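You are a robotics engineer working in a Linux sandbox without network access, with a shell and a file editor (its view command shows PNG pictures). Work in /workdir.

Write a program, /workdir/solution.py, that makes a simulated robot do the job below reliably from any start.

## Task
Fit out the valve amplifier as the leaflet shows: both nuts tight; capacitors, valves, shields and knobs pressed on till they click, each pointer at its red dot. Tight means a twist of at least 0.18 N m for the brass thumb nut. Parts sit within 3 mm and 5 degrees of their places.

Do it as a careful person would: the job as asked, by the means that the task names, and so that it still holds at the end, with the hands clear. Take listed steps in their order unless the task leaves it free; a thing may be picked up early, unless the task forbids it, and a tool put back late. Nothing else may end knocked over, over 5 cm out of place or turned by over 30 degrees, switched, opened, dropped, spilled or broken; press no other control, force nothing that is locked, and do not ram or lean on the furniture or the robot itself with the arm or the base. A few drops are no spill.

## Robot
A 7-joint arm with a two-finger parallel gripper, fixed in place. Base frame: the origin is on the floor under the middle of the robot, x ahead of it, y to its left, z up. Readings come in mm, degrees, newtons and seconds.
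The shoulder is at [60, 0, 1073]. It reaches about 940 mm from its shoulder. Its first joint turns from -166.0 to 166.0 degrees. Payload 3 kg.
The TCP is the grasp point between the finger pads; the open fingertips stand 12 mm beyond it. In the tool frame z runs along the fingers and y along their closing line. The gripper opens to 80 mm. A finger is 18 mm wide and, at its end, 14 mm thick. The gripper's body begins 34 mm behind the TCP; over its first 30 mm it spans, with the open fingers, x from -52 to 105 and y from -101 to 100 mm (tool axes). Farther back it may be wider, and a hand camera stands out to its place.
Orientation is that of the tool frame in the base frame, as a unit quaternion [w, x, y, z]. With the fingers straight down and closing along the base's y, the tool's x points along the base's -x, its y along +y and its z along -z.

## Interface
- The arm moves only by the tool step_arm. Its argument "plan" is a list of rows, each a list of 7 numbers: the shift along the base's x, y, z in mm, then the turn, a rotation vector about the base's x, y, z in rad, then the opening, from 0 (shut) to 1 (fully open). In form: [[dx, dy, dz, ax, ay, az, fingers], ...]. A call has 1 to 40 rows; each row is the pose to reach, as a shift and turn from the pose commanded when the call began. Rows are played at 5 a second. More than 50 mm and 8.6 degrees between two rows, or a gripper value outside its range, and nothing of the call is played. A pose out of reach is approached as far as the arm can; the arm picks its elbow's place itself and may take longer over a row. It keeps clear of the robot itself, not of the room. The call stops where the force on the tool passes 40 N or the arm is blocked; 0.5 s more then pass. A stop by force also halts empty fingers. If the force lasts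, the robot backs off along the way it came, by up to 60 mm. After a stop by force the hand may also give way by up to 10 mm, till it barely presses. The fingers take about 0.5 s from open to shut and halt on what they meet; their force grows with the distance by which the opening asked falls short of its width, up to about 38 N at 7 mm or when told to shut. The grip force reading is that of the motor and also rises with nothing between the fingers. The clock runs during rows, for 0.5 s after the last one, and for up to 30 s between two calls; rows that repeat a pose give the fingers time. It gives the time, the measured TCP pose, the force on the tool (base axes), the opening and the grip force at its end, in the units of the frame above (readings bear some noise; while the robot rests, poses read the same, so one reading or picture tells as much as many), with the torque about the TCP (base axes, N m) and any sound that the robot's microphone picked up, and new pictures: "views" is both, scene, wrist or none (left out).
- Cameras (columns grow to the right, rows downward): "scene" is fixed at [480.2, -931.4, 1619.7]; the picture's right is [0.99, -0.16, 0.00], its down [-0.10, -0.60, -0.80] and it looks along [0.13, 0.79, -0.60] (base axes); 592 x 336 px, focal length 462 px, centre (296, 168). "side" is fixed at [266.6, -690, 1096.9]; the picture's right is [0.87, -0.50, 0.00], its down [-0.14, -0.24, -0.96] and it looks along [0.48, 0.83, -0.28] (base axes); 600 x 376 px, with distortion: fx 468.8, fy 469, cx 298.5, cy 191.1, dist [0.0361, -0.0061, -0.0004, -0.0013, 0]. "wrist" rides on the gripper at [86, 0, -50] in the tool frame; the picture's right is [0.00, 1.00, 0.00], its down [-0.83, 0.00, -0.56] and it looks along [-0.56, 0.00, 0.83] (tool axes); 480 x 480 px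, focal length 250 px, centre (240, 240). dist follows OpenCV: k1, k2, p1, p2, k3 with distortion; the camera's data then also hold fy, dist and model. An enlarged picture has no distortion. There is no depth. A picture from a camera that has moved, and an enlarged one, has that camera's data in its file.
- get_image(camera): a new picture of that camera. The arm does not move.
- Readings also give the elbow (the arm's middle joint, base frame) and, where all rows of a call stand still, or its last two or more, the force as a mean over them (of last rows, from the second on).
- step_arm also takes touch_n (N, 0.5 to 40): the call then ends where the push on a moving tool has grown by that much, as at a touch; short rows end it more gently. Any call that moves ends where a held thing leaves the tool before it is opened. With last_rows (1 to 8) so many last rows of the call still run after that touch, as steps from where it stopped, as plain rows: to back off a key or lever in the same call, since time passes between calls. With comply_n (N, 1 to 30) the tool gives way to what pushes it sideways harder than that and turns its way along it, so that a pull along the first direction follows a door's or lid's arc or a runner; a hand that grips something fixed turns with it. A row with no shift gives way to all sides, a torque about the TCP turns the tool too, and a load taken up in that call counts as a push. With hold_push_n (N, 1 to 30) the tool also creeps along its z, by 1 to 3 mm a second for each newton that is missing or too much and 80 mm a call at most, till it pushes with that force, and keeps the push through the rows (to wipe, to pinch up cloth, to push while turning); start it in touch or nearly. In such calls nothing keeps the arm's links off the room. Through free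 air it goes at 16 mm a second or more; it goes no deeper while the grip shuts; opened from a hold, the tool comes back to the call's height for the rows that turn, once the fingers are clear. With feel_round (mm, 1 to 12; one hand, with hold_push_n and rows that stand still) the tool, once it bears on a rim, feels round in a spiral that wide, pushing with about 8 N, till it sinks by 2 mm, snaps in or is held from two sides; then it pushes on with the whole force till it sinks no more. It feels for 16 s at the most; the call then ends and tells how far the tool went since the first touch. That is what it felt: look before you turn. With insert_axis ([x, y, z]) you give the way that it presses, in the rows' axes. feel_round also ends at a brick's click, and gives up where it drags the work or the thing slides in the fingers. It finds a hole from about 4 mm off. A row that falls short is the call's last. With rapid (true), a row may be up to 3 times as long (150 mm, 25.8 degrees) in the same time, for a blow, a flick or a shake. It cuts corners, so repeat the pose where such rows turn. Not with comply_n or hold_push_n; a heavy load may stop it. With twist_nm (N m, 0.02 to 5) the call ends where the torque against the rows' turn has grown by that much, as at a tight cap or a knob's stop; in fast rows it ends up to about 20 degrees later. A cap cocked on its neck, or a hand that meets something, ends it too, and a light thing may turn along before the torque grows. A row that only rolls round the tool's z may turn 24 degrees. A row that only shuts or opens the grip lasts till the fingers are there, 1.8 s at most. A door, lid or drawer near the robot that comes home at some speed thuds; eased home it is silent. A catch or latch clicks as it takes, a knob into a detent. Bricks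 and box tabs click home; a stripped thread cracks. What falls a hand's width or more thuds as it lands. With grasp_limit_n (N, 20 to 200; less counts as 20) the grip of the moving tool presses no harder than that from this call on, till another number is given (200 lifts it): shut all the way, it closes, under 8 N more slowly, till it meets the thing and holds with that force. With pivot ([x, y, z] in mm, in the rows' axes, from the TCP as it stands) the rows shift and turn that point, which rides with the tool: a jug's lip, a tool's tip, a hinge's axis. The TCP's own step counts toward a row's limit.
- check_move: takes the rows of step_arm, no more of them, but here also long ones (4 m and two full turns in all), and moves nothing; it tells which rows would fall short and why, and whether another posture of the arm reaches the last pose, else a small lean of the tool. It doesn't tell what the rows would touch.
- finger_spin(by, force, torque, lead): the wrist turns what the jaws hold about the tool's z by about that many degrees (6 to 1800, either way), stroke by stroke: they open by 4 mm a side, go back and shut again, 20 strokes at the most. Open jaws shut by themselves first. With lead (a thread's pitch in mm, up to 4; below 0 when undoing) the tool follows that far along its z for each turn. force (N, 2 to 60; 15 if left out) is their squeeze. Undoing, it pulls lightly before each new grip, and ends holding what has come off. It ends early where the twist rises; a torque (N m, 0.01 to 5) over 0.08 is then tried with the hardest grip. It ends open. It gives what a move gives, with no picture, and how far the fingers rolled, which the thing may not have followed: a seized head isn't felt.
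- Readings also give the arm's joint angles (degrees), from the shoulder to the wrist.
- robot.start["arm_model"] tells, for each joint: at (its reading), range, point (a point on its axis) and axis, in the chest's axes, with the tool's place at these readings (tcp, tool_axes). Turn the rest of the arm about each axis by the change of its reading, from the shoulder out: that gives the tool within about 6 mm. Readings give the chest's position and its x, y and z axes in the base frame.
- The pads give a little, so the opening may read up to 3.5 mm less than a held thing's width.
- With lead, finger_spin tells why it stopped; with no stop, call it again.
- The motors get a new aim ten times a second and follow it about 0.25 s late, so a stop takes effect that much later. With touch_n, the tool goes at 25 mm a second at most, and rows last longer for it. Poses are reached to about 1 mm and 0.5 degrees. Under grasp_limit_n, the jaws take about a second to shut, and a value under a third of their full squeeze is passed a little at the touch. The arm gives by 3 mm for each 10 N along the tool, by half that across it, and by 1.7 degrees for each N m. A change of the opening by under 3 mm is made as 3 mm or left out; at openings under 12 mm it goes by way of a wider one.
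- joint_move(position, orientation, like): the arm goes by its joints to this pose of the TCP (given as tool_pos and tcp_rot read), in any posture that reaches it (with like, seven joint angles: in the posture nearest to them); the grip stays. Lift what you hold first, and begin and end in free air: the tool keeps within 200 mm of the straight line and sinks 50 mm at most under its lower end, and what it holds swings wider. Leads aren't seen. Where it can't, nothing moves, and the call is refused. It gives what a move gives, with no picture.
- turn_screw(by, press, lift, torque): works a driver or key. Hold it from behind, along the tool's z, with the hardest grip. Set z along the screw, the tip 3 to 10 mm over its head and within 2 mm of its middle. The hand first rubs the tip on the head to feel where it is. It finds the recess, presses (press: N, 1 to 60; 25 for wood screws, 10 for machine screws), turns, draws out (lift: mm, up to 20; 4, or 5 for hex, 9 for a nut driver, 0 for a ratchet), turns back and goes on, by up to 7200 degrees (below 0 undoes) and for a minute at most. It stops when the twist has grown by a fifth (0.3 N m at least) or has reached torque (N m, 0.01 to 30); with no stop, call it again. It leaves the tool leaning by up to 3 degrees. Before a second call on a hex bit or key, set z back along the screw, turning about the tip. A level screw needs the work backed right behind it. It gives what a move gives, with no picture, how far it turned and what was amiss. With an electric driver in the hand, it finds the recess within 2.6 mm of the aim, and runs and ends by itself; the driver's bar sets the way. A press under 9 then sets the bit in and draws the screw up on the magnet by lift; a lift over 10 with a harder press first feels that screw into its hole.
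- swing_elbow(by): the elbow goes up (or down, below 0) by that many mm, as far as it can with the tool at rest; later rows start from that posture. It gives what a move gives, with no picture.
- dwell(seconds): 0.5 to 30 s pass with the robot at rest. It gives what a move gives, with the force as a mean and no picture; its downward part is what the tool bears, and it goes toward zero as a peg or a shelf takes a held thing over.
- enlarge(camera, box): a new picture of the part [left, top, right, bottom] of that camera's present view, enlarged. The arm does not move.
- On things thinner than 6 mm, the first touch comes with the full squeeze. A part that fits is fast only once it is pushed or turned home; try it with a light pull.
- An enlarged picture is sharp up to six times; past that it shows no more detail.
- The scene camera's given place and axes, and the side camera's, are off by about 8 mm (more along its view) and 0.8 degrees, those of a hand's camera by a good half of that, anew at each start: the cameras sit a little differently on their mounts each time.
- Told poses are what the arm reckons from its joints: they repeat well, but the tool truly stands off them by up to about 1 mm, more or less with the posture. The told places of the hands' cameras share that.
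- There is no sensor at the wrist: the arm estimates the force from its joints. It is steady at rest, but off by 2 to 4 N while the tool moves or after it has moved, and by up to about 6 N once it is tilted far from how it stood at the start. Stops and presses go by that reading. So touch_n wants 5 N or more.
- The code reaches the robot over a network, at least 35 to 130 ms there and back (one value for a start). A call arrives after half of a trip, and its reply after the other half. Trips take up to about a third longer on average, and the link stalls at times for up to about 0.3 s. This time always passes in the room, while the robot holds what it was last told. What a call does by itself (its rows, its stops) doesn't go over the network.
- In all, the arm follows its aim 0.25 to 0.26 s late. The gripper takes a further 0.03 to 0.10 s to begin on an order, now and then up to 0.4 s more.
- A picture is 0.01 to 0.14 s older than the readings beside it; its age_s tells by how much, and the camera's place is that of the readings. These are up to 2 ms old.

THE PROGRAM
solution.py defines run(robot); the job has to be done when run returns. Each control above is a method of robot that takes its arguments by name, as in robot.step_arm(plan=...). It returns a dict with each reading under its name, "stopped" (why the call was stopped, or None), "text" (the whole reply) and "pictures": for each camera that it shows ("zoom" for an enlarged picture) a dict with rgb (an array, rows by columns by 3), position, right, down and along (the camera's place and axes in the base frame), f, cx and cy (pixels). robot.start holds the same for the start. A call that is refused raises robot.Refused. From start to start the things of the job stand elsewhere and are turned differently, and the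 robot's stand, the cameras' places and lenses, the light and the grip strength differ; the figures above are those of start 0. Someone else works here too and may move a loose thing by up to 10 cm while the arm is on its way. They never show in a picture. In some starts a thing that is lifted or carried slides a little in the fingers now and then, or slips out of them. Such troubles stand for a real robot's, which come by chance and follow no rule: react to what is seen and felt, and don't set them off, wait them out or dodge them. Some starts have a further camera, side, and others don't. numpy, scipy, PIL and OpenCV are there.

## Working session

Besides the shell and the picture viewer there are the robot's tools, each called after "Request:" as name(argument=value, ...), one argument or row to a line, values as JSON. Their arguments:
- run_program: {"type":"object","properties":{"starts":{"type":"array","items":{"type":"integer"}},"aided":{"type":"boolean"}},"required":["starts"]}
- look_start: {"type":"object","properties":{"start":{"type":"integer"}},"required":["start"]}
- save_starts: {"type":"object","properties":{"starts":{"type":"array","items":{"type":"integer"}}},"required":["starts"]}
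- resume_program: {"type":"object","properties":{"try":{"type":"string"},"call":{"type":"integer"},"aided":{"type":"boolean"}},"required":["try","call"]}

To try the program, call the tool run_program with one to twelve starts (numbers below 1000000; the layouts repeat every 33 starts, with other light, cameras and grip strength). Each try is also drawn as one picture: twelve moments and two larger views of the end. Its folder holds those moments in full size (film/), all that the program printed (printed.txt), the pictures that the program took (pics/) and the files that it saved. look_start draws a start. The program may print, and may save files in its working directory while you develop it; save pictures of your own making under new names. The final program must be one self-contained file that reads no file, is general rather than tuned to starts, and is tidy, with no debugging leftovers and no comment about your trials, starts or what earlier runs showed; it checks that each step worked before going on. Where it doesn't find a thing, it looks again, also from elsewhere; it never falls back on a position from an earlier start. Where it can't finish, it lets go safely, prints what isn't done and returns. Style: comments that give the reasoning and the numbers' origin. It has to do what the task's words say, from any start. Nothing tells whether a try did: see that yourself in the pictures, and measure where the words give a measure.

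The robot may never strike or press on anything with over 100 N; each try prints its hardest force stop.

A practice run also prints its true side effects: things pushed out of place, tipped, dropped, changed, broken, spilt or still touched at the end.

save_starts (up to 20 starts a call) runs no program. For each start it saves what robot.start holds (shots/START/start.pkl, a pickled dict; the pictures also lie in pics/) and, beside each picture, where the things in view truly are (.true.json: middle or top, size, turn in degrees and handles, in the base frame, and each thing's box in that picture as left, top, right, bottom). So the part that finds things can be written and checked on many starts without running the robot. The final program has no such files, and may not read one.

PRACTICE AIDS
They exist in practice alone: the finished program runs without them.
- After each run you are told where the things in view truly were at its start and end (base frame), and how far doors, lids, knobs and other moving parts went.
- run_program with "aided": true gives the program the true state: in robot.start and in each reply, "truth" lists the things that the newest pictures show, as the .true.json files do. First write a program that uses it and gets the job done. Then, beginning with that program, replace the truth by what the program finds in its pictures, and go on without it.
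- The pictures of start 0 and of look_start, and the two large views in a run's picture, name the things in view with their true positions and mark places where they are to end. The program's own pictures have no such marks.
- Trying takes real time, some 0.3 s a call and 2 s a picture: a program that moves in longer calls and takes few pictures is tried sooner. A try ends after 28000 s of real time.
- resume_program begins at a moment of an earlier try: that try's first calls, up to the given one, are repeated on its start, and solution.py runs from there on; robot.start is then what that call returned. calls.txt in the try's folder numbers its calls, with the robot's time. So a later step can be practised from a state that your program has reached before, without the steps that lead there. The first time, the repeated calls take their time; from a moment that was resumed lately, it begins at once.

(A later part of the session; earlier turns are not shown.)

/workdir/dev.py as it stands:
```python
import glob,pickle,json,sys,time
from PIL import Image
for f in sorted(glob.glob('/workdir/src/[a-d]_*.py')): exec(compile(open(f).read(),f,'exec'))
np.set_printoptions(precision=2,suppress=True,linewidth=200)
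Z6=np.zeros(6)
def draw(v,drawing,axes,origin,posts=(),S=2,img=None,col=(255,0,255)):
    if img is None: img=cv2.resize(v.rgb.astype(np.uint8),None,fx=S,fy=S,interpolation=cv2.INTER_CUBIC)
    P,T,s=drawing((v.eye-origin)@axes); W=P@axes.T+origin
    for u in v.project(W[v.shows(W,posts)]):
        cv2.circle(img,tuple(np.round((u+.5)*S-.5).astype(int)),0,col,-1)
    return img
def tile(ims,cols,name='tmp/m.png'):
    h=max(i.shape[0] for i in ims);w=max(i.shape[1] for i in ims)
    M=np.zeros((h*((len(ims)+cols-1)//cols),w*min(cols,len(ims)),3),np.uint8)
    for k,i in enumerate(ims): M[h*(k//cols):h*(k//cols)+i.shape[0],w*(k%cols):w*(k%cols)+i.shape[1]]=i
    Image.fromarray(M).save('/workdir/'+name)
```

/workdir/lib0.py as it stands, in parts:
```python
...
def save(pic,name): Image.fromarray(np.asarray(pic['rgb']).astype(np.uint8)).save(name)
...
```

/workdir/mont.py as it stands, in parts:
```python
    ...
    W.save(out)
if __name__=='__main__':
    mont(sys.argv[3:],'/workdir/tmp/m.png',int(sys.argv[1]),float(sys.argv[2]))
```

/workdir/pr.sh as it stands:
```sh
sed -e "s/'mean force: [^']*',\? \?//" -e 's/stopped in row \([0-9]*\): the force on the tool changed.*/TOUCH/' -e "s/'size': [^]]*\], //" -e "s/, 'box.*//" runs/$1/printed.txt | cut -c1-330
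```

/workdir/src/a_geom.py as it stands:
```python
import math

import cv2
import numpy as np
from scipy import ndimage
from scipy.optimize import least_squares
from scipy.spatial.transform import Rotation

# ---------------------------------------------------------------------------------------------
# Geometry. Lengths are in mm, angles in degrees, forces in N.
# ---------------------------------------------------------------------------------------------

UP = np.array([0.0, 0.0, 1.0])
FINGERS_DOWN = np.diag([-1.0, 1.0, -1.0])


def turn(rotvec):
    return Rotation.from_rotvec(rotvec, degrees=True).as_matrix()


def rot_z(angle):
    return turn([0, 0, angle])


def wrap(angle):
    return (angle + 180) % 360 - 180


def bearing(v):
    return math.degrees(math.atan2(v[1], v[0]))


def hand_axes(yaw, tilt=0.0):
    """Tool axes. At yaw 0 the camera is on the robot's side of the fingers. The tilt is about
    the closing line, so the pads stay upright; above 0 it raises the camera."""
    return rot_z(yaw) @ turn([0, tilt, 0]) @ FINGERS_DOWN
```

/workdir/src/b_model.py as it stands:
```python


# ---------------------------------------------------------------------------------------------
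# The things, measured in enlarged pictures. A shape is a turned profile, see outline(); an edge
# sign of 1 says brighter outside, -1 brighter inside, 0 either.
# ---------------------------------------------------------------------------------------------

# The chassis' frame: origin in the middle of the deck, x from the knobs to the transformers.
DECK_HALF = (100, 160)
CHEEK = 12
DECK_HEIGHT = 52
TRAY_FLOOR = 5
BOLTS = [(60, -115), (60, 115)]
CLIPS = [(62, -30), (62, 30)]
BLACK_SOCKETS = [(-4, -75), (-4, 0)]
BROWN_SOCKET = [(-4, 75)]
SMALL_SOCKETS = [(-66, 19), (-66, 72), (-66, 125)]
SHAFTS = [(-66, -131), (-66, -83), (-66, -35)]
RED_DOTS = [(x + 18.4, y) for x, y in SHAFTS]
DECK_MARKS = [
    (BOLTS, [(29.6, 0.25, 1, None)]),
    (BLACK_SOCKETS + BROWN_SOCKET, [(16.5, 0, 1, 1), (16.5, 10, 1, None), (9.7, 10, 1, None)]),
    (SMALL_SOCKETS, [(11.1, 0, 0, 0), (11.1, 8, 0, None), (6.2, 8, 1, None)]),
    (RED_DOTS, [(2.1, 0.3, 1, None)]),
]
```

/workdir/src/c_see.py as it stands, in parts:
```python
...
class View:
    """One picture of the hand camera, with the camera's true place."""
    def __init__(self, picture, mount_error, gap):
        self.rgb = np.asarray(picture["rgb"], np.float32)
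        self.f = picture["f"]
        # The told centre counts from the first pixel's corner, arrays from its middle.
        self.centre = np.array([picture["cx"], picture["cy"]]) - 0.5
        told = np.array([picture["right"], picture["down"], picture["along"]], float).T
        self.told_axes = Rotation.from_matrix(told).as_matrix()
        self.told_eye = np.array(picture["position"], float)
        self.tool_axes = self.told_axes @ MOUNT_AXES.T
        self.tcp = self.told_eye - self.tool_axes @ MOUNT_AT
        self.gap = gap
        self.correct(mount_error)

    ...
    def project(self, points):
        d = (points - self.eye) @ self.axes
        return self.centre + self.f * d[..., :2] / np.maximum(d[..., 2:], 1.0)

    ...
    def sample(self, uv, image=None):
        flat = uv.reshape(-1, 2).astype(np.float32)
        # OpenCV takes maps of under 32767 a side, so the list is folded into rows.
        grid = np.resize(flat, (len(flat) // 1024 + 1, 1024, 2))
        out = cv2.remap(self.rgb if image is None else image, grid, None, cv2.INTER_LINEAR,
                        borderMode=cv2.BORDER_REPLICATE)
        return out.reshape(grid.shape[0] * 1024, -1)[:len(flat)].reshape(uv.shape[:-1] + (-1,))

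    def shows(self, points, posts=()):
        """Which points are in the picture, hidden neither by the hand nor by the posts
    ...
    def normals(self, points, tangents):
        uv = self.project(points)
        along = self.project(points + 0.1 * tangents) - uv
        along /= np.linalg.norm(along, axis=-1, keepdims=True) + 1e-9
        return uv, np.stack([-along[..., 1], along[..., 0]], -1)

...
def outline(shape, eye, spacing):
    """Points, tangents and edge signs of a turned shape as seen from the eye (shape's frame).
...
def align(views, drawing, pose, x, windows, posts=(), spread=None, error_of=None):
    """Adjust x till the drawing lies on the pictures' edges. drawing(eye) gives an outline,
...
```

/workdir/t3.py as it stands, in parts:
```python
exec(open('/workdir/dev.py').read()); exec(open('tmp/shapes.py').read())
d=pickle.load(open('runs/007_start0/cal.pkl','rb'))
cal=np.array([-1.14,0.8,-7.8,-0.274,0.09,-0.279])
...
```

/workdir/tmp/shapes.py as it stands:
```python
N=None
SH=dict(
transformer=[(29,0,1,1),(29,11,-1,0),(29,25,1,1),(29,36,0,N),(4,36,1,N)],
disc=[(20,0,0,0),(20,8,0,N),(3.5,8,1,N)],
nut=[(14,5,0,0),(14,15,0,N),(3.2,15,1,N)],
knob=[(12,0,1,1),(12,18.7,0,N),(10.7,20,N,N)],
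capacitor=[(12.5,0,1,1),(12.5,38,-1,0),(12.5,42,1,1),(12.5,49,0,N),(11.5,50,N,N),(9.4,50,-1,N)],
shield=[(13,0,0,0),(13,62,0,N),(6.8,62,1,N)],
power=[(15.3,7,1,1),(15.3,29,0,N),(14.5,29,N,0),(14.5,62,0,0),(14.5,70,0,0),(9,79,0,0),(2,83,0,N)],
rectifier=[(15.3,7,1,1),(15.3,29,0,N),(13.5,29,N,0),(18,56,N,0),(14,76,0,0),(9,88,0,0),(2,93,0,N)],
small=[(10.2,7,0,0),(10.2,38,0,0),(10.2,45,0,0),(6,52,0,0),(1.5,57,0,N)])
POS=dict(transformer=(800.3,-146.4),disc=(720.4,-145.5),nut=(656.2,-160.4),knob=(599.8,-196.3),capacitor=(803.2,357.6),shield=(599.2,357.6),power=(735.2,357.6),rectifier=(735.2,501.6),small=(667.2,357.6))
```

View /workdir/tmp/m.png

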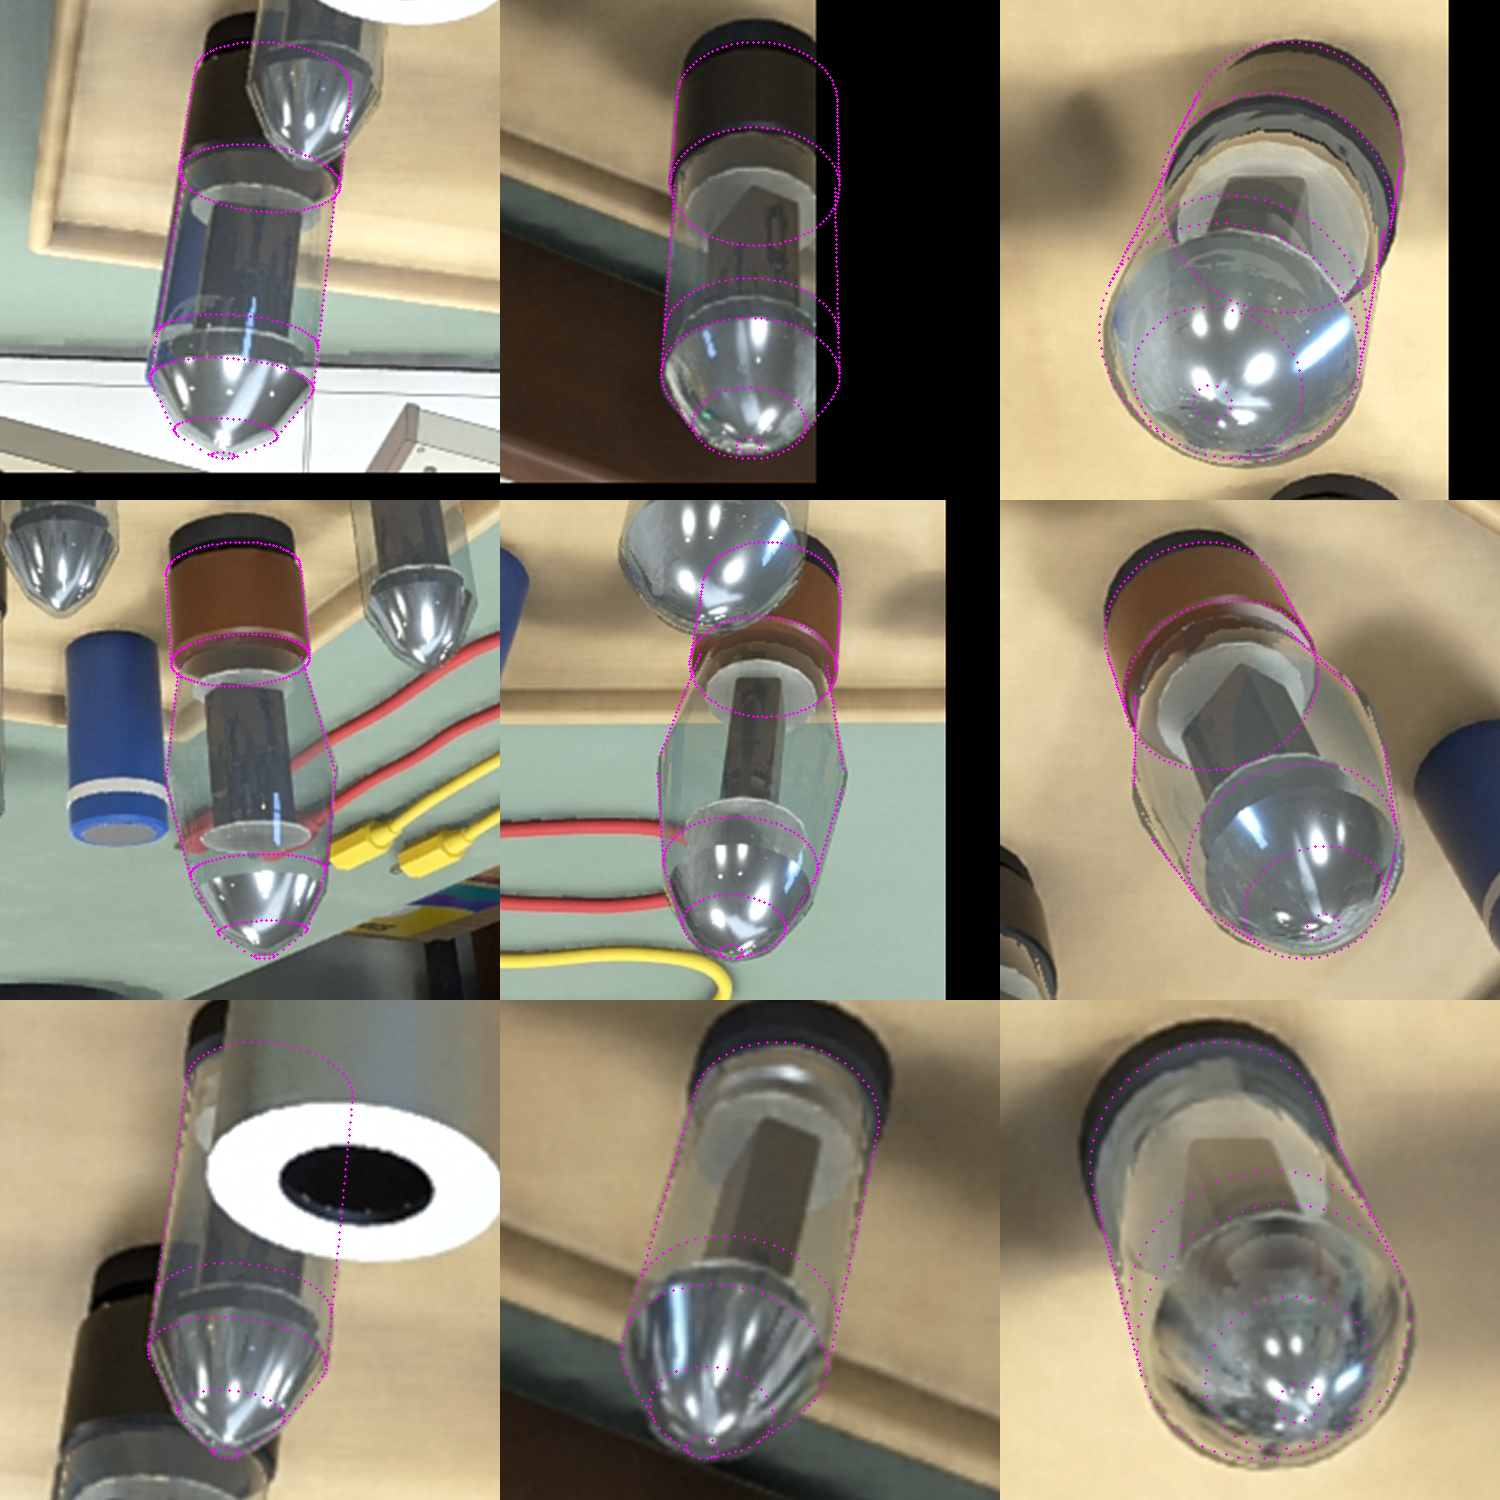

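```bash
cd /workdir; cat > t4.py <<'E'
exec(open('/workdir/dev.py').read()); exec(open('tmp/shapes.py').read())
d=pickle.load(open('runs/007_start0/cal.pkl','rb'))
cal=np.array([-1.14,0.8,-7.8,-0.274,0.09,-0.279])
V=[View(x['pic'],cal,80) for x in d if x['kind']!='full' and x['tag']!='c']
def rzmap(obs,rmax,h,res=0.125):
    # obs: list of (view, axes, origin); mean radial/axial image (silhouette plane) and arc responses
    rr=np.arange(0,rmax,res); zz=np.arange(-3,h+4,res); Rr,Zz=np.meshgrid(rr,zz)
    out=[]
    for arcs in (np.radians([-60,-45,-30,-15,0,15,30,45,60]),np.radians([120,135,150,165,180,195,210,225,240]),np.radians([-88,88])):
        acc=np.zeros(Rr.shape+(3,));n=np.zeros(Rr.shape)
        for v,A,o in obs:
            e=(v.eye-o)@A; f=np.arctan2(e[1],e[0])
            for a in arcs+f:
                P=np.stack([Rr*np.cos(a),Rr*np.sin(a),Zz],-1)@A.T+o
                uv,nn=v.normals(P,np.array([-np.sin(a),np.cos(a),0])@A.T if len(arcs)>2 else A[:,2]*np.sign(np.sin(a-f)))
                ok=((uv>2)&(uv<477)).all(-1)
                g=(v.sample(uv+.8*nn)-v.sample(uv-.8*nn)); m=np.linalg.norm(g,axis=-1); s=np.tanh(m/25)*ok
                acc[...,0]+=s*(g.sum(-1)>0); acc[...,2]+=s*(g.sum(-1)<=0); acc[...,1]+=s*.6; n+=ok
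        im=(np.clip(acc/np.maximum(n,1)[...,None],0,1)**2*400).clip(0,255).astype(np.uint8)[::-1].copy()
        H=len(zz)
        for z in range(0,int(h)+4,5): y=int(H-1-(z+3)/res); cv2.line(im,(0,y),(im.shape[1],y),(60,60,60)); cv2.putText(im,str(z),(0,y-1),0,.35,(255,255,255))
        for r in range(5,int(rmax),5): x=int(r/res); cv2.line(im,(x,0),(x,H),(60,60,60))
        out.append(im)
    return out
if __name__=='__main__':
  ims=[]
  for k in sys.argv[1:]:
    sh=SH[k]; dr=lambda e:outline(sh,e,1.0); o=np.array([*POS[k],745.]); h=sh[-1][1]
    obs=[]
    for dy in dict(power=(0,72),small=(0,72,144),shield=(0,72,144),capacitor=(0,144)).get(k,(0,)):
        o2=o+[0,dy,0]
        W=[v for v in V if v.shows(np.array([o2,o2+[0,0,h]])).all()]
        if not W: continue
        x,s=align(W,dr,level_pose,o2,(6,4,3,2),spread=[9,9,.01]); print(k,x,s,len(W))
        obs+=[(v,np.eye(3),x) for v in W]
    ims+=rzmap(obs,21,h)
  tile(ims,9)
E
python3 t4.py power rectifier small
```

```text
power [734.61 358.43 745.  ] 0.5348927875243664 6
power [734.31 430.68 745.  ] 0.5413294797687861 8
rectifier [734.14 502.68 745.  ] 0.5134486071085494 5
small [666.43 358.18 745.  ] 0.557201646090535 5
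small [666.09 430.41 745.  ] 0.6095600676818951 10
small [666.27 502.13 745.  ] 0.49627174813587405 5
```

View /workdir/tmp/m.png

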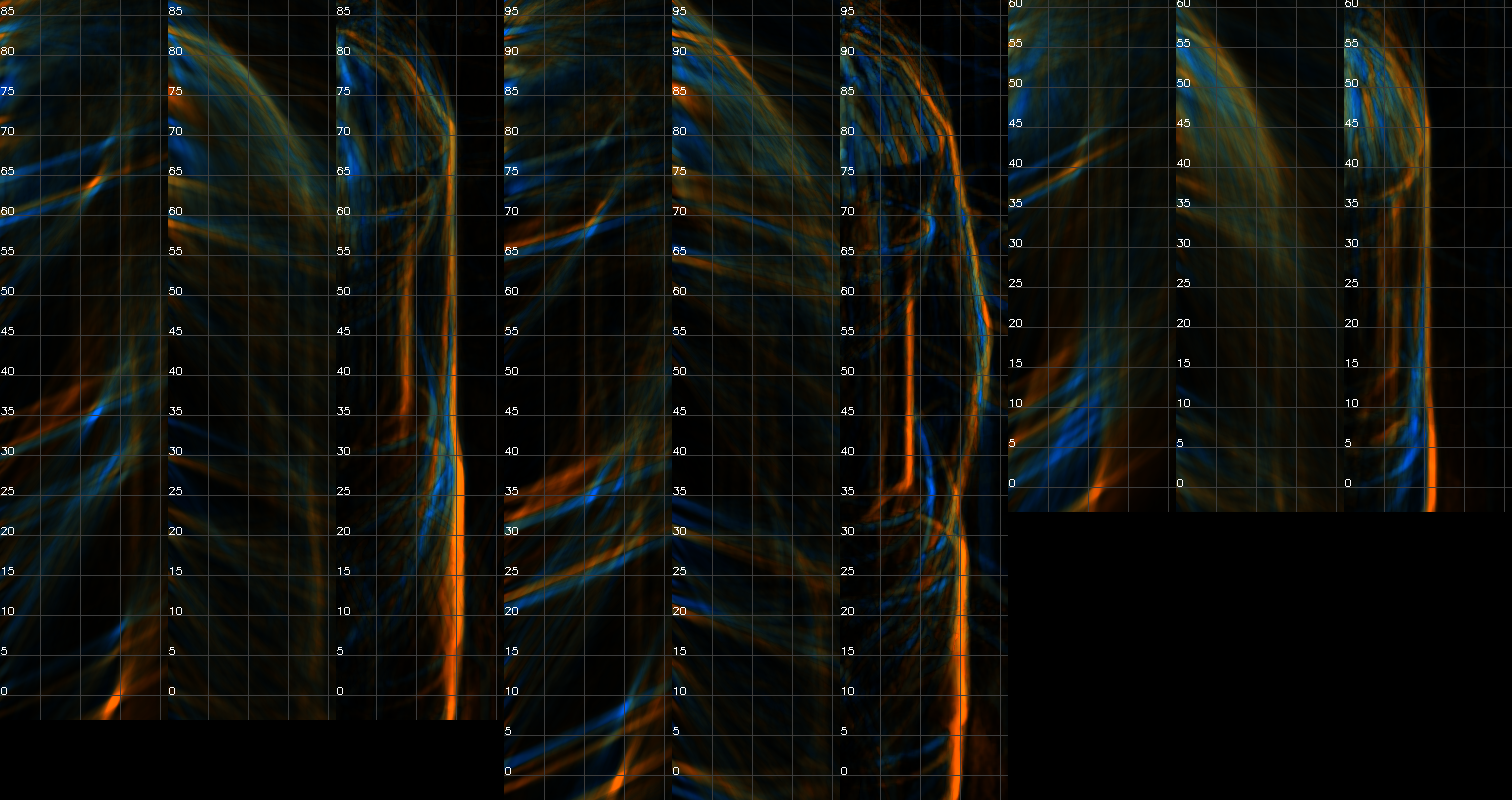

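```bash
cd /workdir; sed -i 's/ims+=rzmap(obs,21,h)/ims+=rzmap(obs,31 if k=="transformer" else 22,h)/' t4.py; python3 t4.py capacitor shield transformer >/dev/null; cp tmp/m.png tmp/m1.png; python3 t4.py disc nut knob > /dev/null; python3 - <<'E'
from PIL import Image
a=Image.open('/workdir/tmp/m1.png');b=Image.open('/workdir/tmp/m.png')
W=Image.new('RGB',(a.width,a.height+b.height));W.paste(a,(0,0));W.paste(b,(0,a.height));W.save('/workdir/tmp/m.png')
E
```

```text
(no output)
```

View /workdir/tmp/m.png

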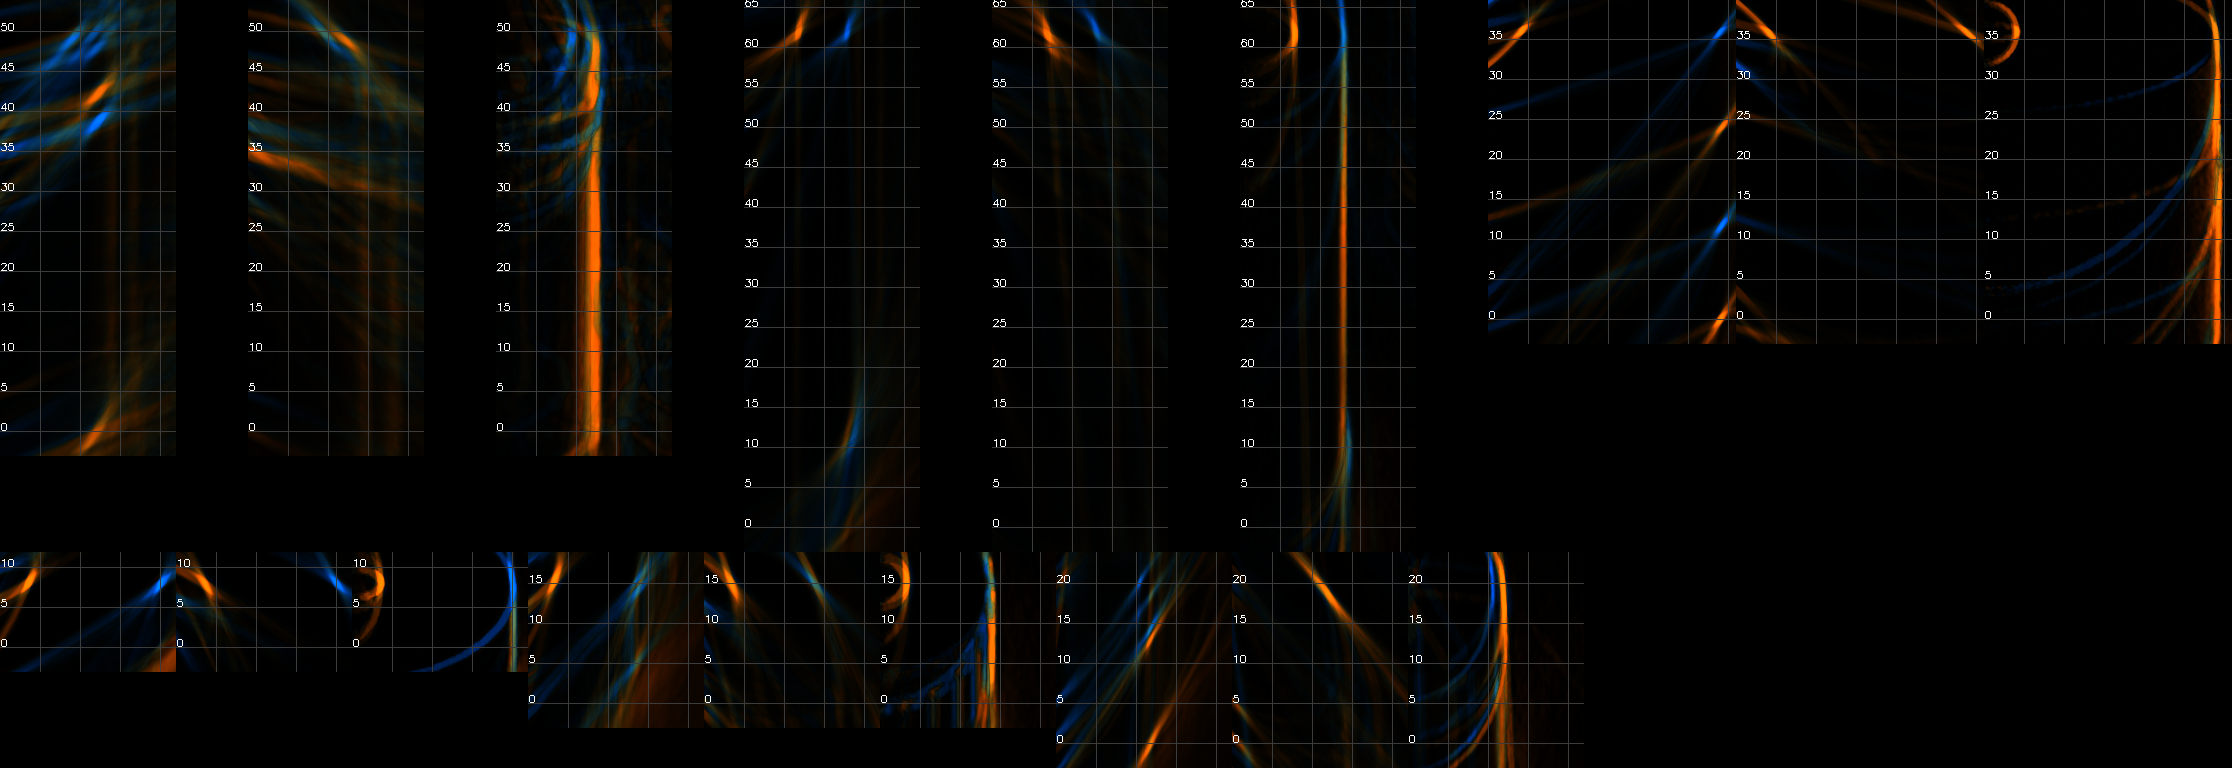

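```bash
cd /workdir; cat > tmp/shapes.py <<'E'
N=None
SH=dict(
transformer=[(29,0,1,1),(29,12,-1,0),(29,24.3,1,1),(29,36,0,N),(4,36,1,N)],
disc=[(20,0,0,0),(20,8,0,N),(3.5,8,1,N)],
nut=[(13.9,5,0,0),(13.9,15,0,N),(3.2,15,1,N)],
knob=[(12,0,1,1),(12,18.5,0,N),(10.7,20,N,N)],
capacitor=[(12.4,0,1,1),(12.4,38.7,-1,N),(12.4,42.3,1,1),(12.4,48.7,0,N),(11.2,50,N,N),(9.4,50,-1,N)],
shield=[(12.9,0,0,0),(12.9,62,0,N),(6.8,62,1,N)],
power=[(14.3,0,1,N),(14.3,5,N,N),(15.4,7,N,1),(15.4,29,N,N),(14.5,30,N,0),(14.5,71,N,0),(9,79,N,0),(2,83,N,N)],
rectifier=[(14.3,0,1,N),(14.3,5,N,N),(15.4,7,N,1),(15.4,29,N,N),(14,32,N,0),(18.3,55,N,0),(13.5,81,N,0),(8,89,N,0),(2,93,N,N)],
small=[(10.9,0,1,1),(10.9,5,N,N),(10.3,7,N,0),(10.3,46,N,0),(6,53,N,0),(1.5,57,N,N)])
POS=dict(transformer=(800.3,-146.4),disc=(720.4,-145.5),nut=(656.2,-160.4),knob=(599.8,-196.3),capacitor=(803.2,357.6),shield=(599.2,357.6),power=(735.2,357.6),rectifier=(735.2,501.6),small=(667.2,357.6))
NAMES={'ring transformer':'transformer','clamp disc':'disc','small valve':'small','valve shield':'shield','rectifier valve':'rectifier','power valve':'power','can capacitor':'capacitor'}
def truth_parts(T):
    out=[];seen=set()
    for t in T:
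        k=(t['name'],tuple(t['centre']))
        if t['name'] in NAMES and k not in seen: seen.add(k); out.append((NAMES[t['name']],np.array(t['centre'][:2])))
    tr=[p for k,p in out if k=='transformer']; di=[p for k,p in out if k=='disc']
    c=np.mean(tr,0); e=(tr[0]-tr[1])/104*np.sign(tr[0][1]-tr[1][1]); a=(c-np.mean(di,0))/80; a=(a+[e[1],-e[0]]); a/=np.linalg.norm(a); e=np.array([-a[1],a[0]])
    out+=[('nut',c-144*a+s*36*e) for s in(-1,1)]+[('knob',c-200*a+s*72*e) for s in(-1,0,1)]
    return out
def load(s):
    res=pickle.load(open('/workdir/tmp/cal.pkl','rb'))
    d=pickle.load(open(f'/workdir/runs/013_start{s}/data.pkl','rb'))
    return [View(v['pic'],res[s][4:],80) for v in d['views']],res[s][:4],truth_parts(d['truth'])
STARTS=(34,37,38,39,40,41,43,44,45)
E
cat > t5.py <<'E'
exec(open('/workdir/dev.py').read()); exec(open('tmp/shapes.py').read())
PATCH=dict(transformer=[(29,6,'f'),(29,18,'f'),(17,36,'t')],disc=[(12,8,'t'),(0.5,8,'t')],nut=[(9,15,'t'),(.5,15,'t')],knob=[(8,20,'t'),(12,8,'f')],capacitor=[(12.4,20,'f'),(5,50,'t')],shield=[(10,62,'t'),(3,62,'t'),(13,30,'f')],power=[(15.4,17,'f'),(6,80,'t'),(14.5,50,'f')],rectifier=[(15.4,18,'f'),(6,90,'t')],small=[(10.9,2.5,'f'),(4,54,'t')])
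S={}
for s in STARTS:
    V,deck,parts=load(s)
    g=np.array([(x,y,0) for x in(-35,25) for y in range(-140,141,10)])@rot_z(deck[3]).T+deck[:3]
    white=np.median(np.concatenate([v.sample(v.project(g[v.shows(g)])) for v in V[1:7]]),0)
    print(s,white,[np.median(v.sample(v.project(g[v.shows(g)]))).round() for v in V[:11] if v.shows(g).any()])
    posts=[(*p,745,745+SH[k][-1][1],SH[k][0][0]) for k,p in parts]
    for i,(k,p) in enumerate(parts):
        o=np.array([*p,deck[2]-47])
        for v in V[7:]:
            f=np.arctan2(*(v.eye-o)[1::-1])
            for r,z,t in PATCH[k]:
                a=f+(np.linspace(-.7,.7,7) if t=='f' else np.linspace(0,5.5,8))
                P=o+np.c_[r*np.cos(a),r*np.sin(a),z+0*a]
                if not v.shows(P,posts[:i]+posts[i+1:]).all() or np.hypot(*(v.eye-o)[:2])>350 or (t=='f' and np.hypot(*(v.eye-o)[:2])<70): continue
                S.setdefault((k,r,z),[]).append(np.median(v.sample(v.project(P)),0)/white)
    for nm,P in(('wood',[[*(parts[0][1]+[-40,-50]),745]]),('bench',[[deck[0]+150,deck[1]-150,740]])):
        for v in V[7:]:
            P=np.array(P)
            if v.shows(P).all(): S.setdefault((nm,),[]).append(v.sample(v.project(P))[0]/white)
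for k,c in S.items():
    c=np.array(c)+.03; F=np.c_[c.mean(1),np.log(c[:,0]/c[:,1]),np.log(c[:,2]/c[:,1])]
    print(k,len(c),'lum',np.percentile(F[:,0],[2,50,98]),'r/g',np.percentile(F[:,1],[2,50,98]),'b/g',np.percentile(F[:,2],[2,50,98]))
E
python3 t5.py | sed 's/np.float32//g'
```

```text
34 [173.55 164.33 149.9 ] [(184.0), (175.0), (163.0), (163.0), (149.0), (169.0), (158.0), (149.0), (172.0)]
37 [221.11 224.25 202.54] [(238.0), (228.0), (219.0), (208.0), (219.0), (228.0), (207.0), (202.0), (227.0)]
38 [223.27 212.29 184.71] [(204.0), (212.0), (221.0), (216.0), (226.0), (207.0), (191.0), (211.0), (208.0)]
39 [229.97 214.85 193.41] [(209.0), (227.0), (205.0), (216.0), (213.0), (227.0), (214.0), (210.0), (225.0)]
40 [229.43 229.85 213.58] [(254.0), (212.0), (232.0), (227.0), (220.0), (224.0), (231.0), (231.0), (248.0)]
41 [220.5  210.8  184.99] [(213.0), (193.0), (213.0), (194.0), (217.0), (215.0), (213.0), (198.0), (220.0)]
43 [227.   217.32 199.05] [(238.0), (214.0), (215.0), (219.0), (211.0), (238.0), (223.0), (232.0), (219.0)]
44 [253.88 245.9  220.59] [(237.0), (246.0), (241.0), (250.0), (236.0), (254.0), (229.0), (254.0), (226.0)]
45 [198.08 190.89 173.59] [(227.0), (185.0), (212.0), (186.0), (177.0), (216.0), (169.0), (176.0), (190.0)]
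('transformer', 29, 6) 36 lum [0.13 0.2  0.42] r/g [0.18 0.31 0.51] b/g [-0.73 -0.43 -0.24]
('transformer', 29, 18) 36 lum [0.24 0.32 0.43] r/g [0.35 0.59 0.7 ] b/g [-0.83 -0.61 -0.34]
('transformer', 17, 36) 36 lum [0.25 0.31 0.74] r/g [-0.03  0.01  0.06] b/g [0.02 0.07 0.1 ]
('disc', 12, 8) 36 lum [0.54 0.69 1.24] r/g [-0.04 -0.    0.05] b/g [0.02 0.07 0.12]
('disc', 0.5, 8) 36 lum [0.07 0.18 0.44] r/g [-0.03  0.11  0.26] b/g [-0.36 -0.1   0.11]
('small', 10.9, 2.5) 41 lum [0.23 0.53 0.84] r/g [0.05 0.13 0.19] b/g [-0.38 -0.19  0.08]
('small', 4, 54) 54 lum [0.45 0.59 0.72] r/g [-0.06  0.01  0.09] b/g [-0.09  0.    0.12]
('shield', 10, 62) 49 lum [0.87 1.   1.26] r/g [-0.04 -0.02  0.  ] b/g [0.06 0.09 0.11]
('shield', 3, 62) 51 lum [0.07 0.15 0.27] r/g [0.03 0.12 0.31] b/g [-0.43 -0.15  0.03]
('shield', 13, 30) 39 lum [0.57 0.62 0.72] r/g [0.13 0.17 0.19] b/g [-0.28 -0.23 -0.19]
('rectifier', 15.4, 18) 18 lum [0.28 0.34 0.39] r/g [0.34 0.4  0.43] b/g [-0.42 -0.37 -0.31]
('rectifier', 6, 90) 18 lum [0.47 0.59 0.72] r/g [-0.07 -0.02  0.03] b/g [-0.05  0.02  0.08]
('power', 15.4, 17) 27 lum [0.21 0.29 0.38] r/g [0.12 0.17 0.22] b/g [-0.26 -0.2  -0.12]
('power', 6, 80) 36 lum [0.48 0.63 0.79] r/g [-0.04 -0.01  0.03] b/g [-0.03  0.05  0.09]
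('power', 14.5, 50) 27 lum [0.6 0.7 0.8] r/g [0.   0.06 0.1 ] b/g [-0.13 -0.05  0.01]
('capacitor', 12.4, 20) 35 lum [0.29 0.39 0.52] r/g [-0.21 -0.1   0.08] b/g [0.17 0.37 0.47]
('capacitor', 5, 50) 36 lum [0.59 1.13 1.27] r/g [-0.05 -0.03  0.02] b/g [0.04 0.09 0.14]
('nut', 9, 15) 36 lum [0.31 0.4  0.62] r/g [0.19 0.24 0.29] b/g [-0.86 -0.77 -0.68]
('nut', 0.5, 15) 36 lum [0.05 0.12 0.23] r/g [0.35 0.48 0.85] b/g [-1.51 -1.15 -0.2 ]
('knob', 8, 20) 51 lum [0.35 0.43 0.53] r/g [0.68 0.93 1.06] b/g [-0.12 -0.01  0.07]
('knob', 12, 8) 36 lum [0.24 0.3  0.55] r/g [0.24 0.6  0.72] b/g [-0.46 -0.3  -0.19]
('wood',) 18 lum [0.69 0.77 0.93] r/g [0.07 0.11 0.15] b/g [-0.26 -0.2  -0.15]
('bench',) 18 lum [0.64 0.69 0.75] r/g [-0.1  -0.07 -0.03] b/g [-0.09 -0.07 -0.03]
```

```bash
cd /workdir; cat >> src/b_model.py <<'E'


@dataclass
class Kind:
    """A sort of part. A tint is a ring on the part (radius, height, on its flank?) with the colour
    there, measured against the deck's: least and most brightness, log red/green, log blue/green."""
    name: str
    places: list
    shape: list
    tints: list

    @property
    def height(self):
        return self.shape[-1][1]

    @property
    def radius(self):
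        return max(row[0] for row in self.shape)

    def drawing(self, eye):
        return outline(self.shape, eye, 1.5)


STEEL = (0.5, 1.5, -0.01, 0.08)
DOME = (0.45, 0.8, -0.01, 0.03)
HOLE = (0.0, 0.3, None, None)
TRANSFORMER = Kind(
    "transformer", BOLTS,
    [(29, 0, 1, 1), (29, 12, -1, 0), (29, 24.3, 1, 1), (29, 36, 0, None), (4, 36, 1, None)],
    [(29, 18, True, (0.2, 0.45, 0.55, -0.6)), (12, 36, False, (0.15, 0.75, 0.01, 0.07)),
     (24, 36, False, (0.15, 0.75, 0.01, 0.07))])
DISC = Kind(
    "clamp disc", BOLTS,
    [(20, 0, 0, 0), (20, 8, 0, None), (3.5, 8, 1, None)],
    [(9, 8, False, STEEL), (16, 8, False, STEEL), (0, 8, False, HOLE)])
NUT = Kind(
    "thumb nut", BOLTS,
    [(13.9, 5, 0, 0), (13.9, 15, 0, None), (3.2, 15, 1, None)],
    [(9, 15, False, (0.28, 1.0, 0.24, -0.77)), (0, 15, False, HOLE)])
CAPACITOR = Kind(
    "capacitor", CLIPS,
    [(12.4, 0, 1, 1), (12.4, 38.7, -1, None), (12.4, 42.3, 1, 1), (12.4, 48.7, 0, None),
     (11.2, 50, None, None), (9.4, 50, -1, None)],
    [(12.4, 24, True, (0.2, 0.55, -0.12, 0.4)), (5, 50, False, STEEL)])
POWER_VALVE = Kind(
    "power valve", BLACK_SOCKETS,
    [(14.3, 0, 1, None), (14.3, 5, None, None), (15.4, 7, None, 1), (15.4, 29, None, None),
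     (14.5, 30, None, 0), (14.5, 71, None, 0), (9, 79, None, 0), (2, 83, None, None)],
    [(15.4, 15, True, (0.1, 0.38, 0.12, -0.15)), (7, 79, False, DOME)])
RECTIFIER = Kind(
    "rectifier", BROWN_SOCKET,
    [(14.3, 0, 1, None), (14.3, 5, None, None), (15.4, 7, None, 1), (15.4, 29, None, None),
     (14, 32, None, 0), (18.3, 55, None, 0), (13.5, 81, None, 0), (8, 89, None, 0), (2, 93, None, None)],
    [(15.4, 18, True, (0.2, 0.45, 0.42, -0.38)), (7, 89, False, DOME)])
SMALL_VALVE = Kind(
    "small valve", SMALL_SOCKETS,
    [(10.9, 0, 1, 1), (10.9, 5, None, None), (10.3, 7, None, 0), (10.3, 46, None, 0), (6, 53, None, 0),
     (1.5, 57, None, None)],
    [(9.5, 3.5, True, (0.1, 0.55, None, None)), (5, 53, False, DOME)])
SHIELD = Kind(
    "shield", SMALL_SOCKETS,
    [(12.9, 0, 0, 0), (12.9, 62, 0, None), (6.8, 62, 1, None)],
    [(10, 62, False, STEEL), (3, 62, False, HOLE)])
KNOB = Kind(
    "knob", SHAFTS,
    [(12, 0, 1, 1), (12, 18.5, 0, None), (10.7, 20, None, None)],
    [(7.5, 20, False, (0.25, 0.7, 0.9, 0.0))])
# In the leaflet's order.
KINDS = [TRANSFORMER, DISC, NUT, CAPACITOR, POWER_VALVE, RECTIFIER, SMALL_VALVE, SHIELD, KNOB]
E
sed -i 's/^import math$/import math\nfrom dataclasses import dataclass/' src/a_geom.py
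cat >> src/d_find.py <<'E'


def deck_colour(views, deck):
    """The colour of the bare deck: the white that all other colours are measured against."""
    bare = np.array([(x, y, 0) for x in (-35, 25) for y in range(-140, 141, 10)])
    bare = bare @ rot_z(deck[3]).T + deck[:3]
    return np.median(np.concatenate([v.sample(v.project(bare[v.shows(bare)])) for v in views]), axis=0)


def tint_map(view, white, colour):
    """How well each pixel fits a colour, from 0 to 1."""
    rgb = view.rgb / white + 0.03
    least, most, red, blue = colour
    light = rgb.mean(2)
    miss = ((light - np.clip(light, least, most)) / 0.12) ** 2
    if red is not None:
        # Strong colours change more with the light than greys do.
        tolerance = 0.09 + 0.25 * math.hypot(red, blue)
        miss += ((np.log(rgb[..., 0] / rgb[..., 1]) - red) ** 2
                 + (np.log(rgb[..., 2] / rgb[..., 1]) - blue) ** 2) / tolerance ** 2
    return np.exp(-miss / 2).astype(np.float32)


def tint_match(views, white, kind, feet):
    """How well the colours fit a part of that kind with its foot at each of these places."""
    total, count = np.zeros(len(feet)), np.zeros(len(feet))
    for view in views:
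        seen = view.shows(feet + kind.height * UP) & view.shows(feet + kind.height / 4 * UP)
        to_eye = view.eye - feet[seen]
        facing = np.arctan2(to_eye[:, 1], to_eye[:, 0])[:, None]
        match = np.ones(seen.sum())
        for r, z, on_flank, colour in kind.tints:
            a = facing + (np.array([-0.7, 0, 0.7]) if on_flank else np.arange(6 if r else 1) * np.pi / 3)
            points = feet[seen, None] + np.dstack([r * np.cos(a), r * np.sin(a), z + 0 * a])
            fit = view.sample(view.project(points), tint_map(view, white, colour)).mean((1, 2))
            if on_flank:
                # From under 15 degrees off its axis a flank hardly shows.
                fit[np.hypot(to_eye[:, 0], to_eye[:, 1]) < 0.27 * to_eye[:, 2]] = 0.6
            match *= fit
        total[seen] += match ** (1 / len(kind.tints))
        count[seen] += 1
    return total / np.maximum(count, 1), count


def search_parts(views, white, kind, middle, half, posts=()):
    """Standing parts of one kind within half of the middle, as (score, foot), best first. Colour
    gives the candidates, the outline their exact place, and both together the score."""
    span = np.arange(-half, half + 1, 2.5)
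    x, y = np.meshgrid(middle[0] + span, middle[1] + span, indexing="ij")
    feet = np.c_[x.ravel(), y.ravel(), np.full(x.size, middle[2])]
    match, count = tint_match(views, white, kind, feet)
    match = ndimage.gaussian_filter((match * (count >= min(2, len(views)))).reshape(x.shape), 0.8)
    peaks = np.flatnonzero((match == ndimage.maximum_filter(match, 7)) & (match > 0.4))
    found = []
    for k in peaks[np.argsort(-match.ravel()[peaks])][:12]:
        foot, share = align(views, kind.drawing, level_pose, feet[k], (4, 2.5, 1.5), posts, spread=[5, 5, 1])
        found.append((share * tint_match(views, white, kind, foot[None])[0][0], foot))
    return sorted(found, key=lambda one: -one[0])
E
python3 - <<'E'
s=open('/workdir/src/c_see.py').read()
s=s.replace('''.reshape(uv.shape[:-1] + (-1,))''','''.reshape(uv.shape[:-1] + (out.size // grid[..., 0].size,))''')
open('/workdir/src/c_see.py','w').write(s)
E
cat > t6.py <<'E'
exec(open('/workdir/dev.py').read()); exec(open('tmp/shapes.py').read())
KN=dict(zip('transformer disc nut capacitor power rectifier small shield knob'.split(),KINDS))
R={k:[[],[],[]] for k in KN}
for s in STARTS:
    V,deck,parts=load(s); white=deck_colour(V[1:7],deck); t0=time.time()
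    for k,K in KN.items():
        F=[]
        for W,dy in((V[7:9],320),(V[9:11],-320)):
            F+=search_parts(W,white,K,deck[:3]+[0,dy,-47],200)
        tp=[p for kk,p in parts if kk==k]
        for p in tp:
            m=[(sc,f) for sc,f in F if np.linalg.norm(f[:2]-p)<6]
            if not m: print('MISS',s,k,p); continue
            sc,f=max(m,key=lambda a:a[0]); R[k][0].append(sc); R[k][2].append(np.r_[f[:2]-p,f[2]-deck[2]+47])
        for sc,f in F:
            if min(np.linalg.norm(f[:2]-p) for p in tp)>=6:
                near=[kk for kk,p in parts if np.linalg.norm(f[:2]-p)<25]
                R[k][1].append((round(sc,2),near[0] if near else '',s))
    print(s,round(time.time()-t0,1),end='; ')
print()
for k,(a,b,e) in R.items(): print(k,np.percentile(a,[0,10,50]),sorted([(float(x[0]),*x[1:]) for x in b if x[1]])[::-1][:2],sorted([(float(x[0]),*x[1:]) for x in b if not x[1]])[::-1][:2],np.mean(e,0),np.std(e,0))
E
python3 t6.py
```

```text
34 6.3; MISS 37 small [616. 480.]
MISS 37 small [616. 408.]
37 4.8; MISS 38 small [572. 454.]
MISS 38 small [569. 382.]
MISS 38 small [566. 310.]
38 5.2; MISS 39 small [666. 358.]
MISS 39 knob [ 568.1  -291.07]
MISS 39 knob [ 573.58 -219.28]
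MISS 39 knob [ 579.06 -147.49]
39 4.9; 40 4.5; MISS 41 small [616. 480.]
MISS 41 small [616. 408.]
41 5.6; MISS 43 small [616. 358.]
43 5.3; MISS 44 small [566. 380.]
MISS 44 small [566. 308.]
44 4.6; MISS 45 small [664. 502.]
MISS 45 small [665. 430.]
MISS 45 small [665. 358.]
45 6.2; 
transformer [0.63 0.71 0.76] [(0.14, 'rectifier', 45)] [] [ 0.65  0.17 -0.32] [1.06 1.04 0.44]
disc [0.82 0.86 0.92] [(0.24, 'power', 45), (0.22, 'power', 45)] [(0.22, '', 37), (0.2, '', 37)] [0.39 0.38 0.3 ] [0.96 0.91 0.38]
nut [0.82 0.87 0.92] [(0.21, 'rectifier', 37), (0.19, 'rectifier', 45)] [(0.24, '', 41), (0.23, '', 37)] [ 0.26  0.54 -0.51] [0.99 0.93 0.34]
capacitor [0.52 0.62 0.7 ] [(0.25, 'power', 45), (0.23, 'power', 37)] [(0.11, '', 39), (0.07, '', 45)] [0.47 0.3  0.62] [1.15 0.99 0.36]
power [0.51 0.55 0.66] [(0.23, 'rectifier', 45), (0.22, 'shield', 41)] [(0.23, '', 38), (0.22, '', 44)] [0.33 0.26 0.58] [1.12 0.88 0.42]
rectifier [0.66 0.67 0.69] [(0.48, 'power', 39), (0.46, 'power', 34)] [(0.22, '', 45), (0.22, '', 38)] [0.42 0.47 0.31] [0.96 0.83 0.22]
small [0.51 0.56 0.61] [(0.65, 'power', 41), (0.6, 'rectifier', 41)] [(0.4, '', 40), (0.38, '', 38)] [-0.2   0.47  0.34] [1.13 0.91 0.29]
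shield [0.83 0.87 0.9 ] [(0.28, 'power', 40), (0.28, 'power', 37)] [(0.2, '', 37), (0.17, '', 37)] [0.21 0.57 0.38] [1.04 0.82 0.27]
knob [0.68 0.7  0.75] [] [(0.26, '', 40), (0.23, '', 39)] [ 0.19  0.44 -0.24] [1.01 0.92 0.33]
```

```bash
cd /workdir; sh pr.sh 012_start0 | cut -c1-200 | head -40; grep -n "" runs/012_start0/calls.txt | cut -c1-150 | head -20
```

```text
hook 6.1 [574.2, 430.7, 762.1] F [-0.2, 0.1, 0.8] T [0.12, 0.03, 0.18] gap 58.0 0.2 None []
pull 8.6 [548.0, 430.9, 764.5] F [3.6, -1.6, 5.1] T [0.25, 0.02, 0.18] gap 58.0 0.1 None []
pull 11.0 [522.5, 431.9, 765.5] F [11.4, 0.1, 10.9] T [0.37, 0.12, -0.03] gap 58.0 0.2 None []
pull 13.4 [498.0, 431.5, 765.7] F [16.1, 0.8, 18.4] T [0.5, -0.04, -0.01] gap 58.0 0.0 None []
{'name': 'can capacitor', 'centre': [735.0, 500.0, 770.0], 'yaw': -91.0, 'tilt': 0, 'foot_top_z': [745.0, 795.0]}
down 30.0 [732.9, 501.0, 807.8] F [0.8, 0.1, 3.2] T [0.13, 0.12, 0.1] gap 38.9 0.0 TOUCH
grip 31.4 [732.7, 501.8, 809.4] F [0.3, 1.7, 5.2] T [0.04, 0.11, 0.16] gap 0.0 29.3 None []
lift 33.1 [733.4, 500.9, 877.2] F [0.3, 0.9, 1.2] T [-0.02, 0.2, 0.04] gap 0.0 28.9 None []
above 43.5 [759.2, 92.2, 852.2] F [-0.2, 0.9, 0.1] T [0.1, 0.14, 0.22] gap 0.0 29.3 None []
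{'name': 'can capacitor', 'centre': [734.0, 358.0, 770.0], 'yaw': -90.0, 'tilt': 0, 'foot_top_z': [745.0, 795.0]}
ins 46.6 [758.8, 91.9, 832.6] F [0.1, 0.0, 0.6] T [0.09, 0.09, 0.25] gap 0.0 29.2 None []
   rest -4.318914267888999
push 48.8 [759.5, 91.8, 818.2] F [-10.9, -2.2, 25.1] T [0.39, -0.03, 0.24] gap 0.0 29.5 None []
   rest -18.718914267888977
  back 49.9 [759.5, 91.8, 818.3] F [-0.3, -0.7, 5.9] T [0.32, -0.05, 0.22] gap 0.0 29.4 None []
open 51.5 [759.5, 91.8, 818.3] F [-0.8, -0.3, 1.2] T [0.27, 0.03, 0.23] gap 13.9 0.0 None []
{'name': 'can capacitor', 'centre': [734.0, 358.0, 770.0], 'yaw': -90.0, 'tilt': 0, 'foot_top_z': [745.0, 795.0]}
{'name': 'rectifier valve', 'centre': [666.0, 501.0, 791.0], 'yaw': -91.0, 'tilt': 0, 'foot_top_z': [745.0, 838.0]}
down 63.0 [664.6, 501.9, 804.5] F [-0.7, -0.1, 0.2] T [0.23, -0.16, 0.17] gap 49.9 0.1 None []
grip 64.3 [664.6, 501.9, 804.6] F [-0.8, -0.1, 0.3] T [0.24, -0.14, 0.18] gap 35.1 38.2 None []
lift 65.9 [664.2, 501.9, 874.1] F [-0.5, -0.9, -0.4] T [0.24, 0.01, 0.13] gap 35.1 37.7 None []
above 73.1 [695.0, 198.8, 865.3] F [-0.6, 0.7, 1.3] T [0.0, 0.03, 0.23] gap 35.1 37.6 None []
{'name': 'rectifier valve', 'centre': [697.0, 198.0, 852.0], 'yaw': -91.0, 'tilt': 1, 'foot_top_z': [806.0, 899.0]}
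ins 75.3 [695.3, 199.3, 859.9] F [-0.6, -0.2, 2.5] T [0.13, -0.01, 0.12] gap 35.1 38.2 TOUCH
   rest 5.850000000000023
push 84.7 [694.6, 198.6, 852.3] F [0.7, 0.2, 2.0] T [0.2, 0.2, 0.23] gap 35.1 38.0 stopped in row 8: it sank and bears again, or is held from two sides; the commanded pose is now the measured one ['th
   rest -1.75
  back 85.8 [694.8, 198.6, 852.3] F [-1.6, 0.5, -0.8] T [0.22, 0.26, 0.25] gap 35.1 38.1 None []
open 87.0 [695.0, 198.3, 853.4] F [0.0, 0.6, 0.0] T [0.07, 0.02, 0.04] gap 49.0 0.0 None []
{'name': 'rectifier valve', 'centre': [696.0, 197.0, 840.0], 'yaw': -90.0, 'tilt': 0, 'foot_top_z': [793.0, 886.0]}
{'name': 'power valve', 'centre': [665.0, 429.0, 786.0], 'yaw': -90.0, 'tilt': 0, 'foot_top_z': [745.0, 828.0]}
down 97.5 [662.4, 429.9, 807.6] F [-0.8, 0.6, -0.3] T [0.12, -0.05, 0.07] gap 43.2 0.0 None []
grip 98.8 [662.4, 430.0, 807.7] F [-0.8, 0.5, 0.2] T [0.1, -0.02, 0.07] gap 29.0 37.4 None []
lift 100.5 [662.7, 429.8, 877.8] F [0.4, -0.4, 1.7] T [0.24, 0.06, 0.2] gap 29.0 38.2 None []
above 107.7 [692.2, 124.0, 868.4] F [-0.5, -0.5, 1.3] T [0.23, 0.1, -0.02] gap 29.0 38.4 None []
{'name': 'power valve', 'centre': [694.0, 123.0, 847.0], 'yaw': -90.0, 'tilt': 0, 'foot_top_z': [806.0, 889.0]}
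ins 110.0 [692.3, 124.6, 862.7] F [0.1, 0.4, 3.4] T [0.16, 0.18, 0.02] gap 29.0 37.5 TOUCH
   rest 4.752222521132921
push 112.2 [692.9, 124.1, 855.2] F [-7.6, -1.8, 24.1] T [0.08, -0.03, 0.14] gap 29.0 38.3 None ['heard: snap']
   rest -2.7477774788670786
1:1 2.2 s step_arm
2:2 3.6 s step_arm
3:3 6.1 s step_arm
4:4 6.2 s enlarge
5:5 8.6 s step_arm
6:6 11.0 s step_arm
7:7 13.4 s step_arm
8:8 14.4 s step_arm
9:9 16.1 s step_arm
10:10 16.2 s get_image
11:11 17.8 s step_arm
12:12 24.4 s step_arm
13:13 26.1 s step_arm
14:14 27.5 s step_arm
15:15 28.9 s step_arm
16:16 30.0 s step_arm
17:17 30.1 s enlarge
18:18 31.4 s step_arm
19:19 31.5 s enlarge
20:20 33.1 s step_arm
```

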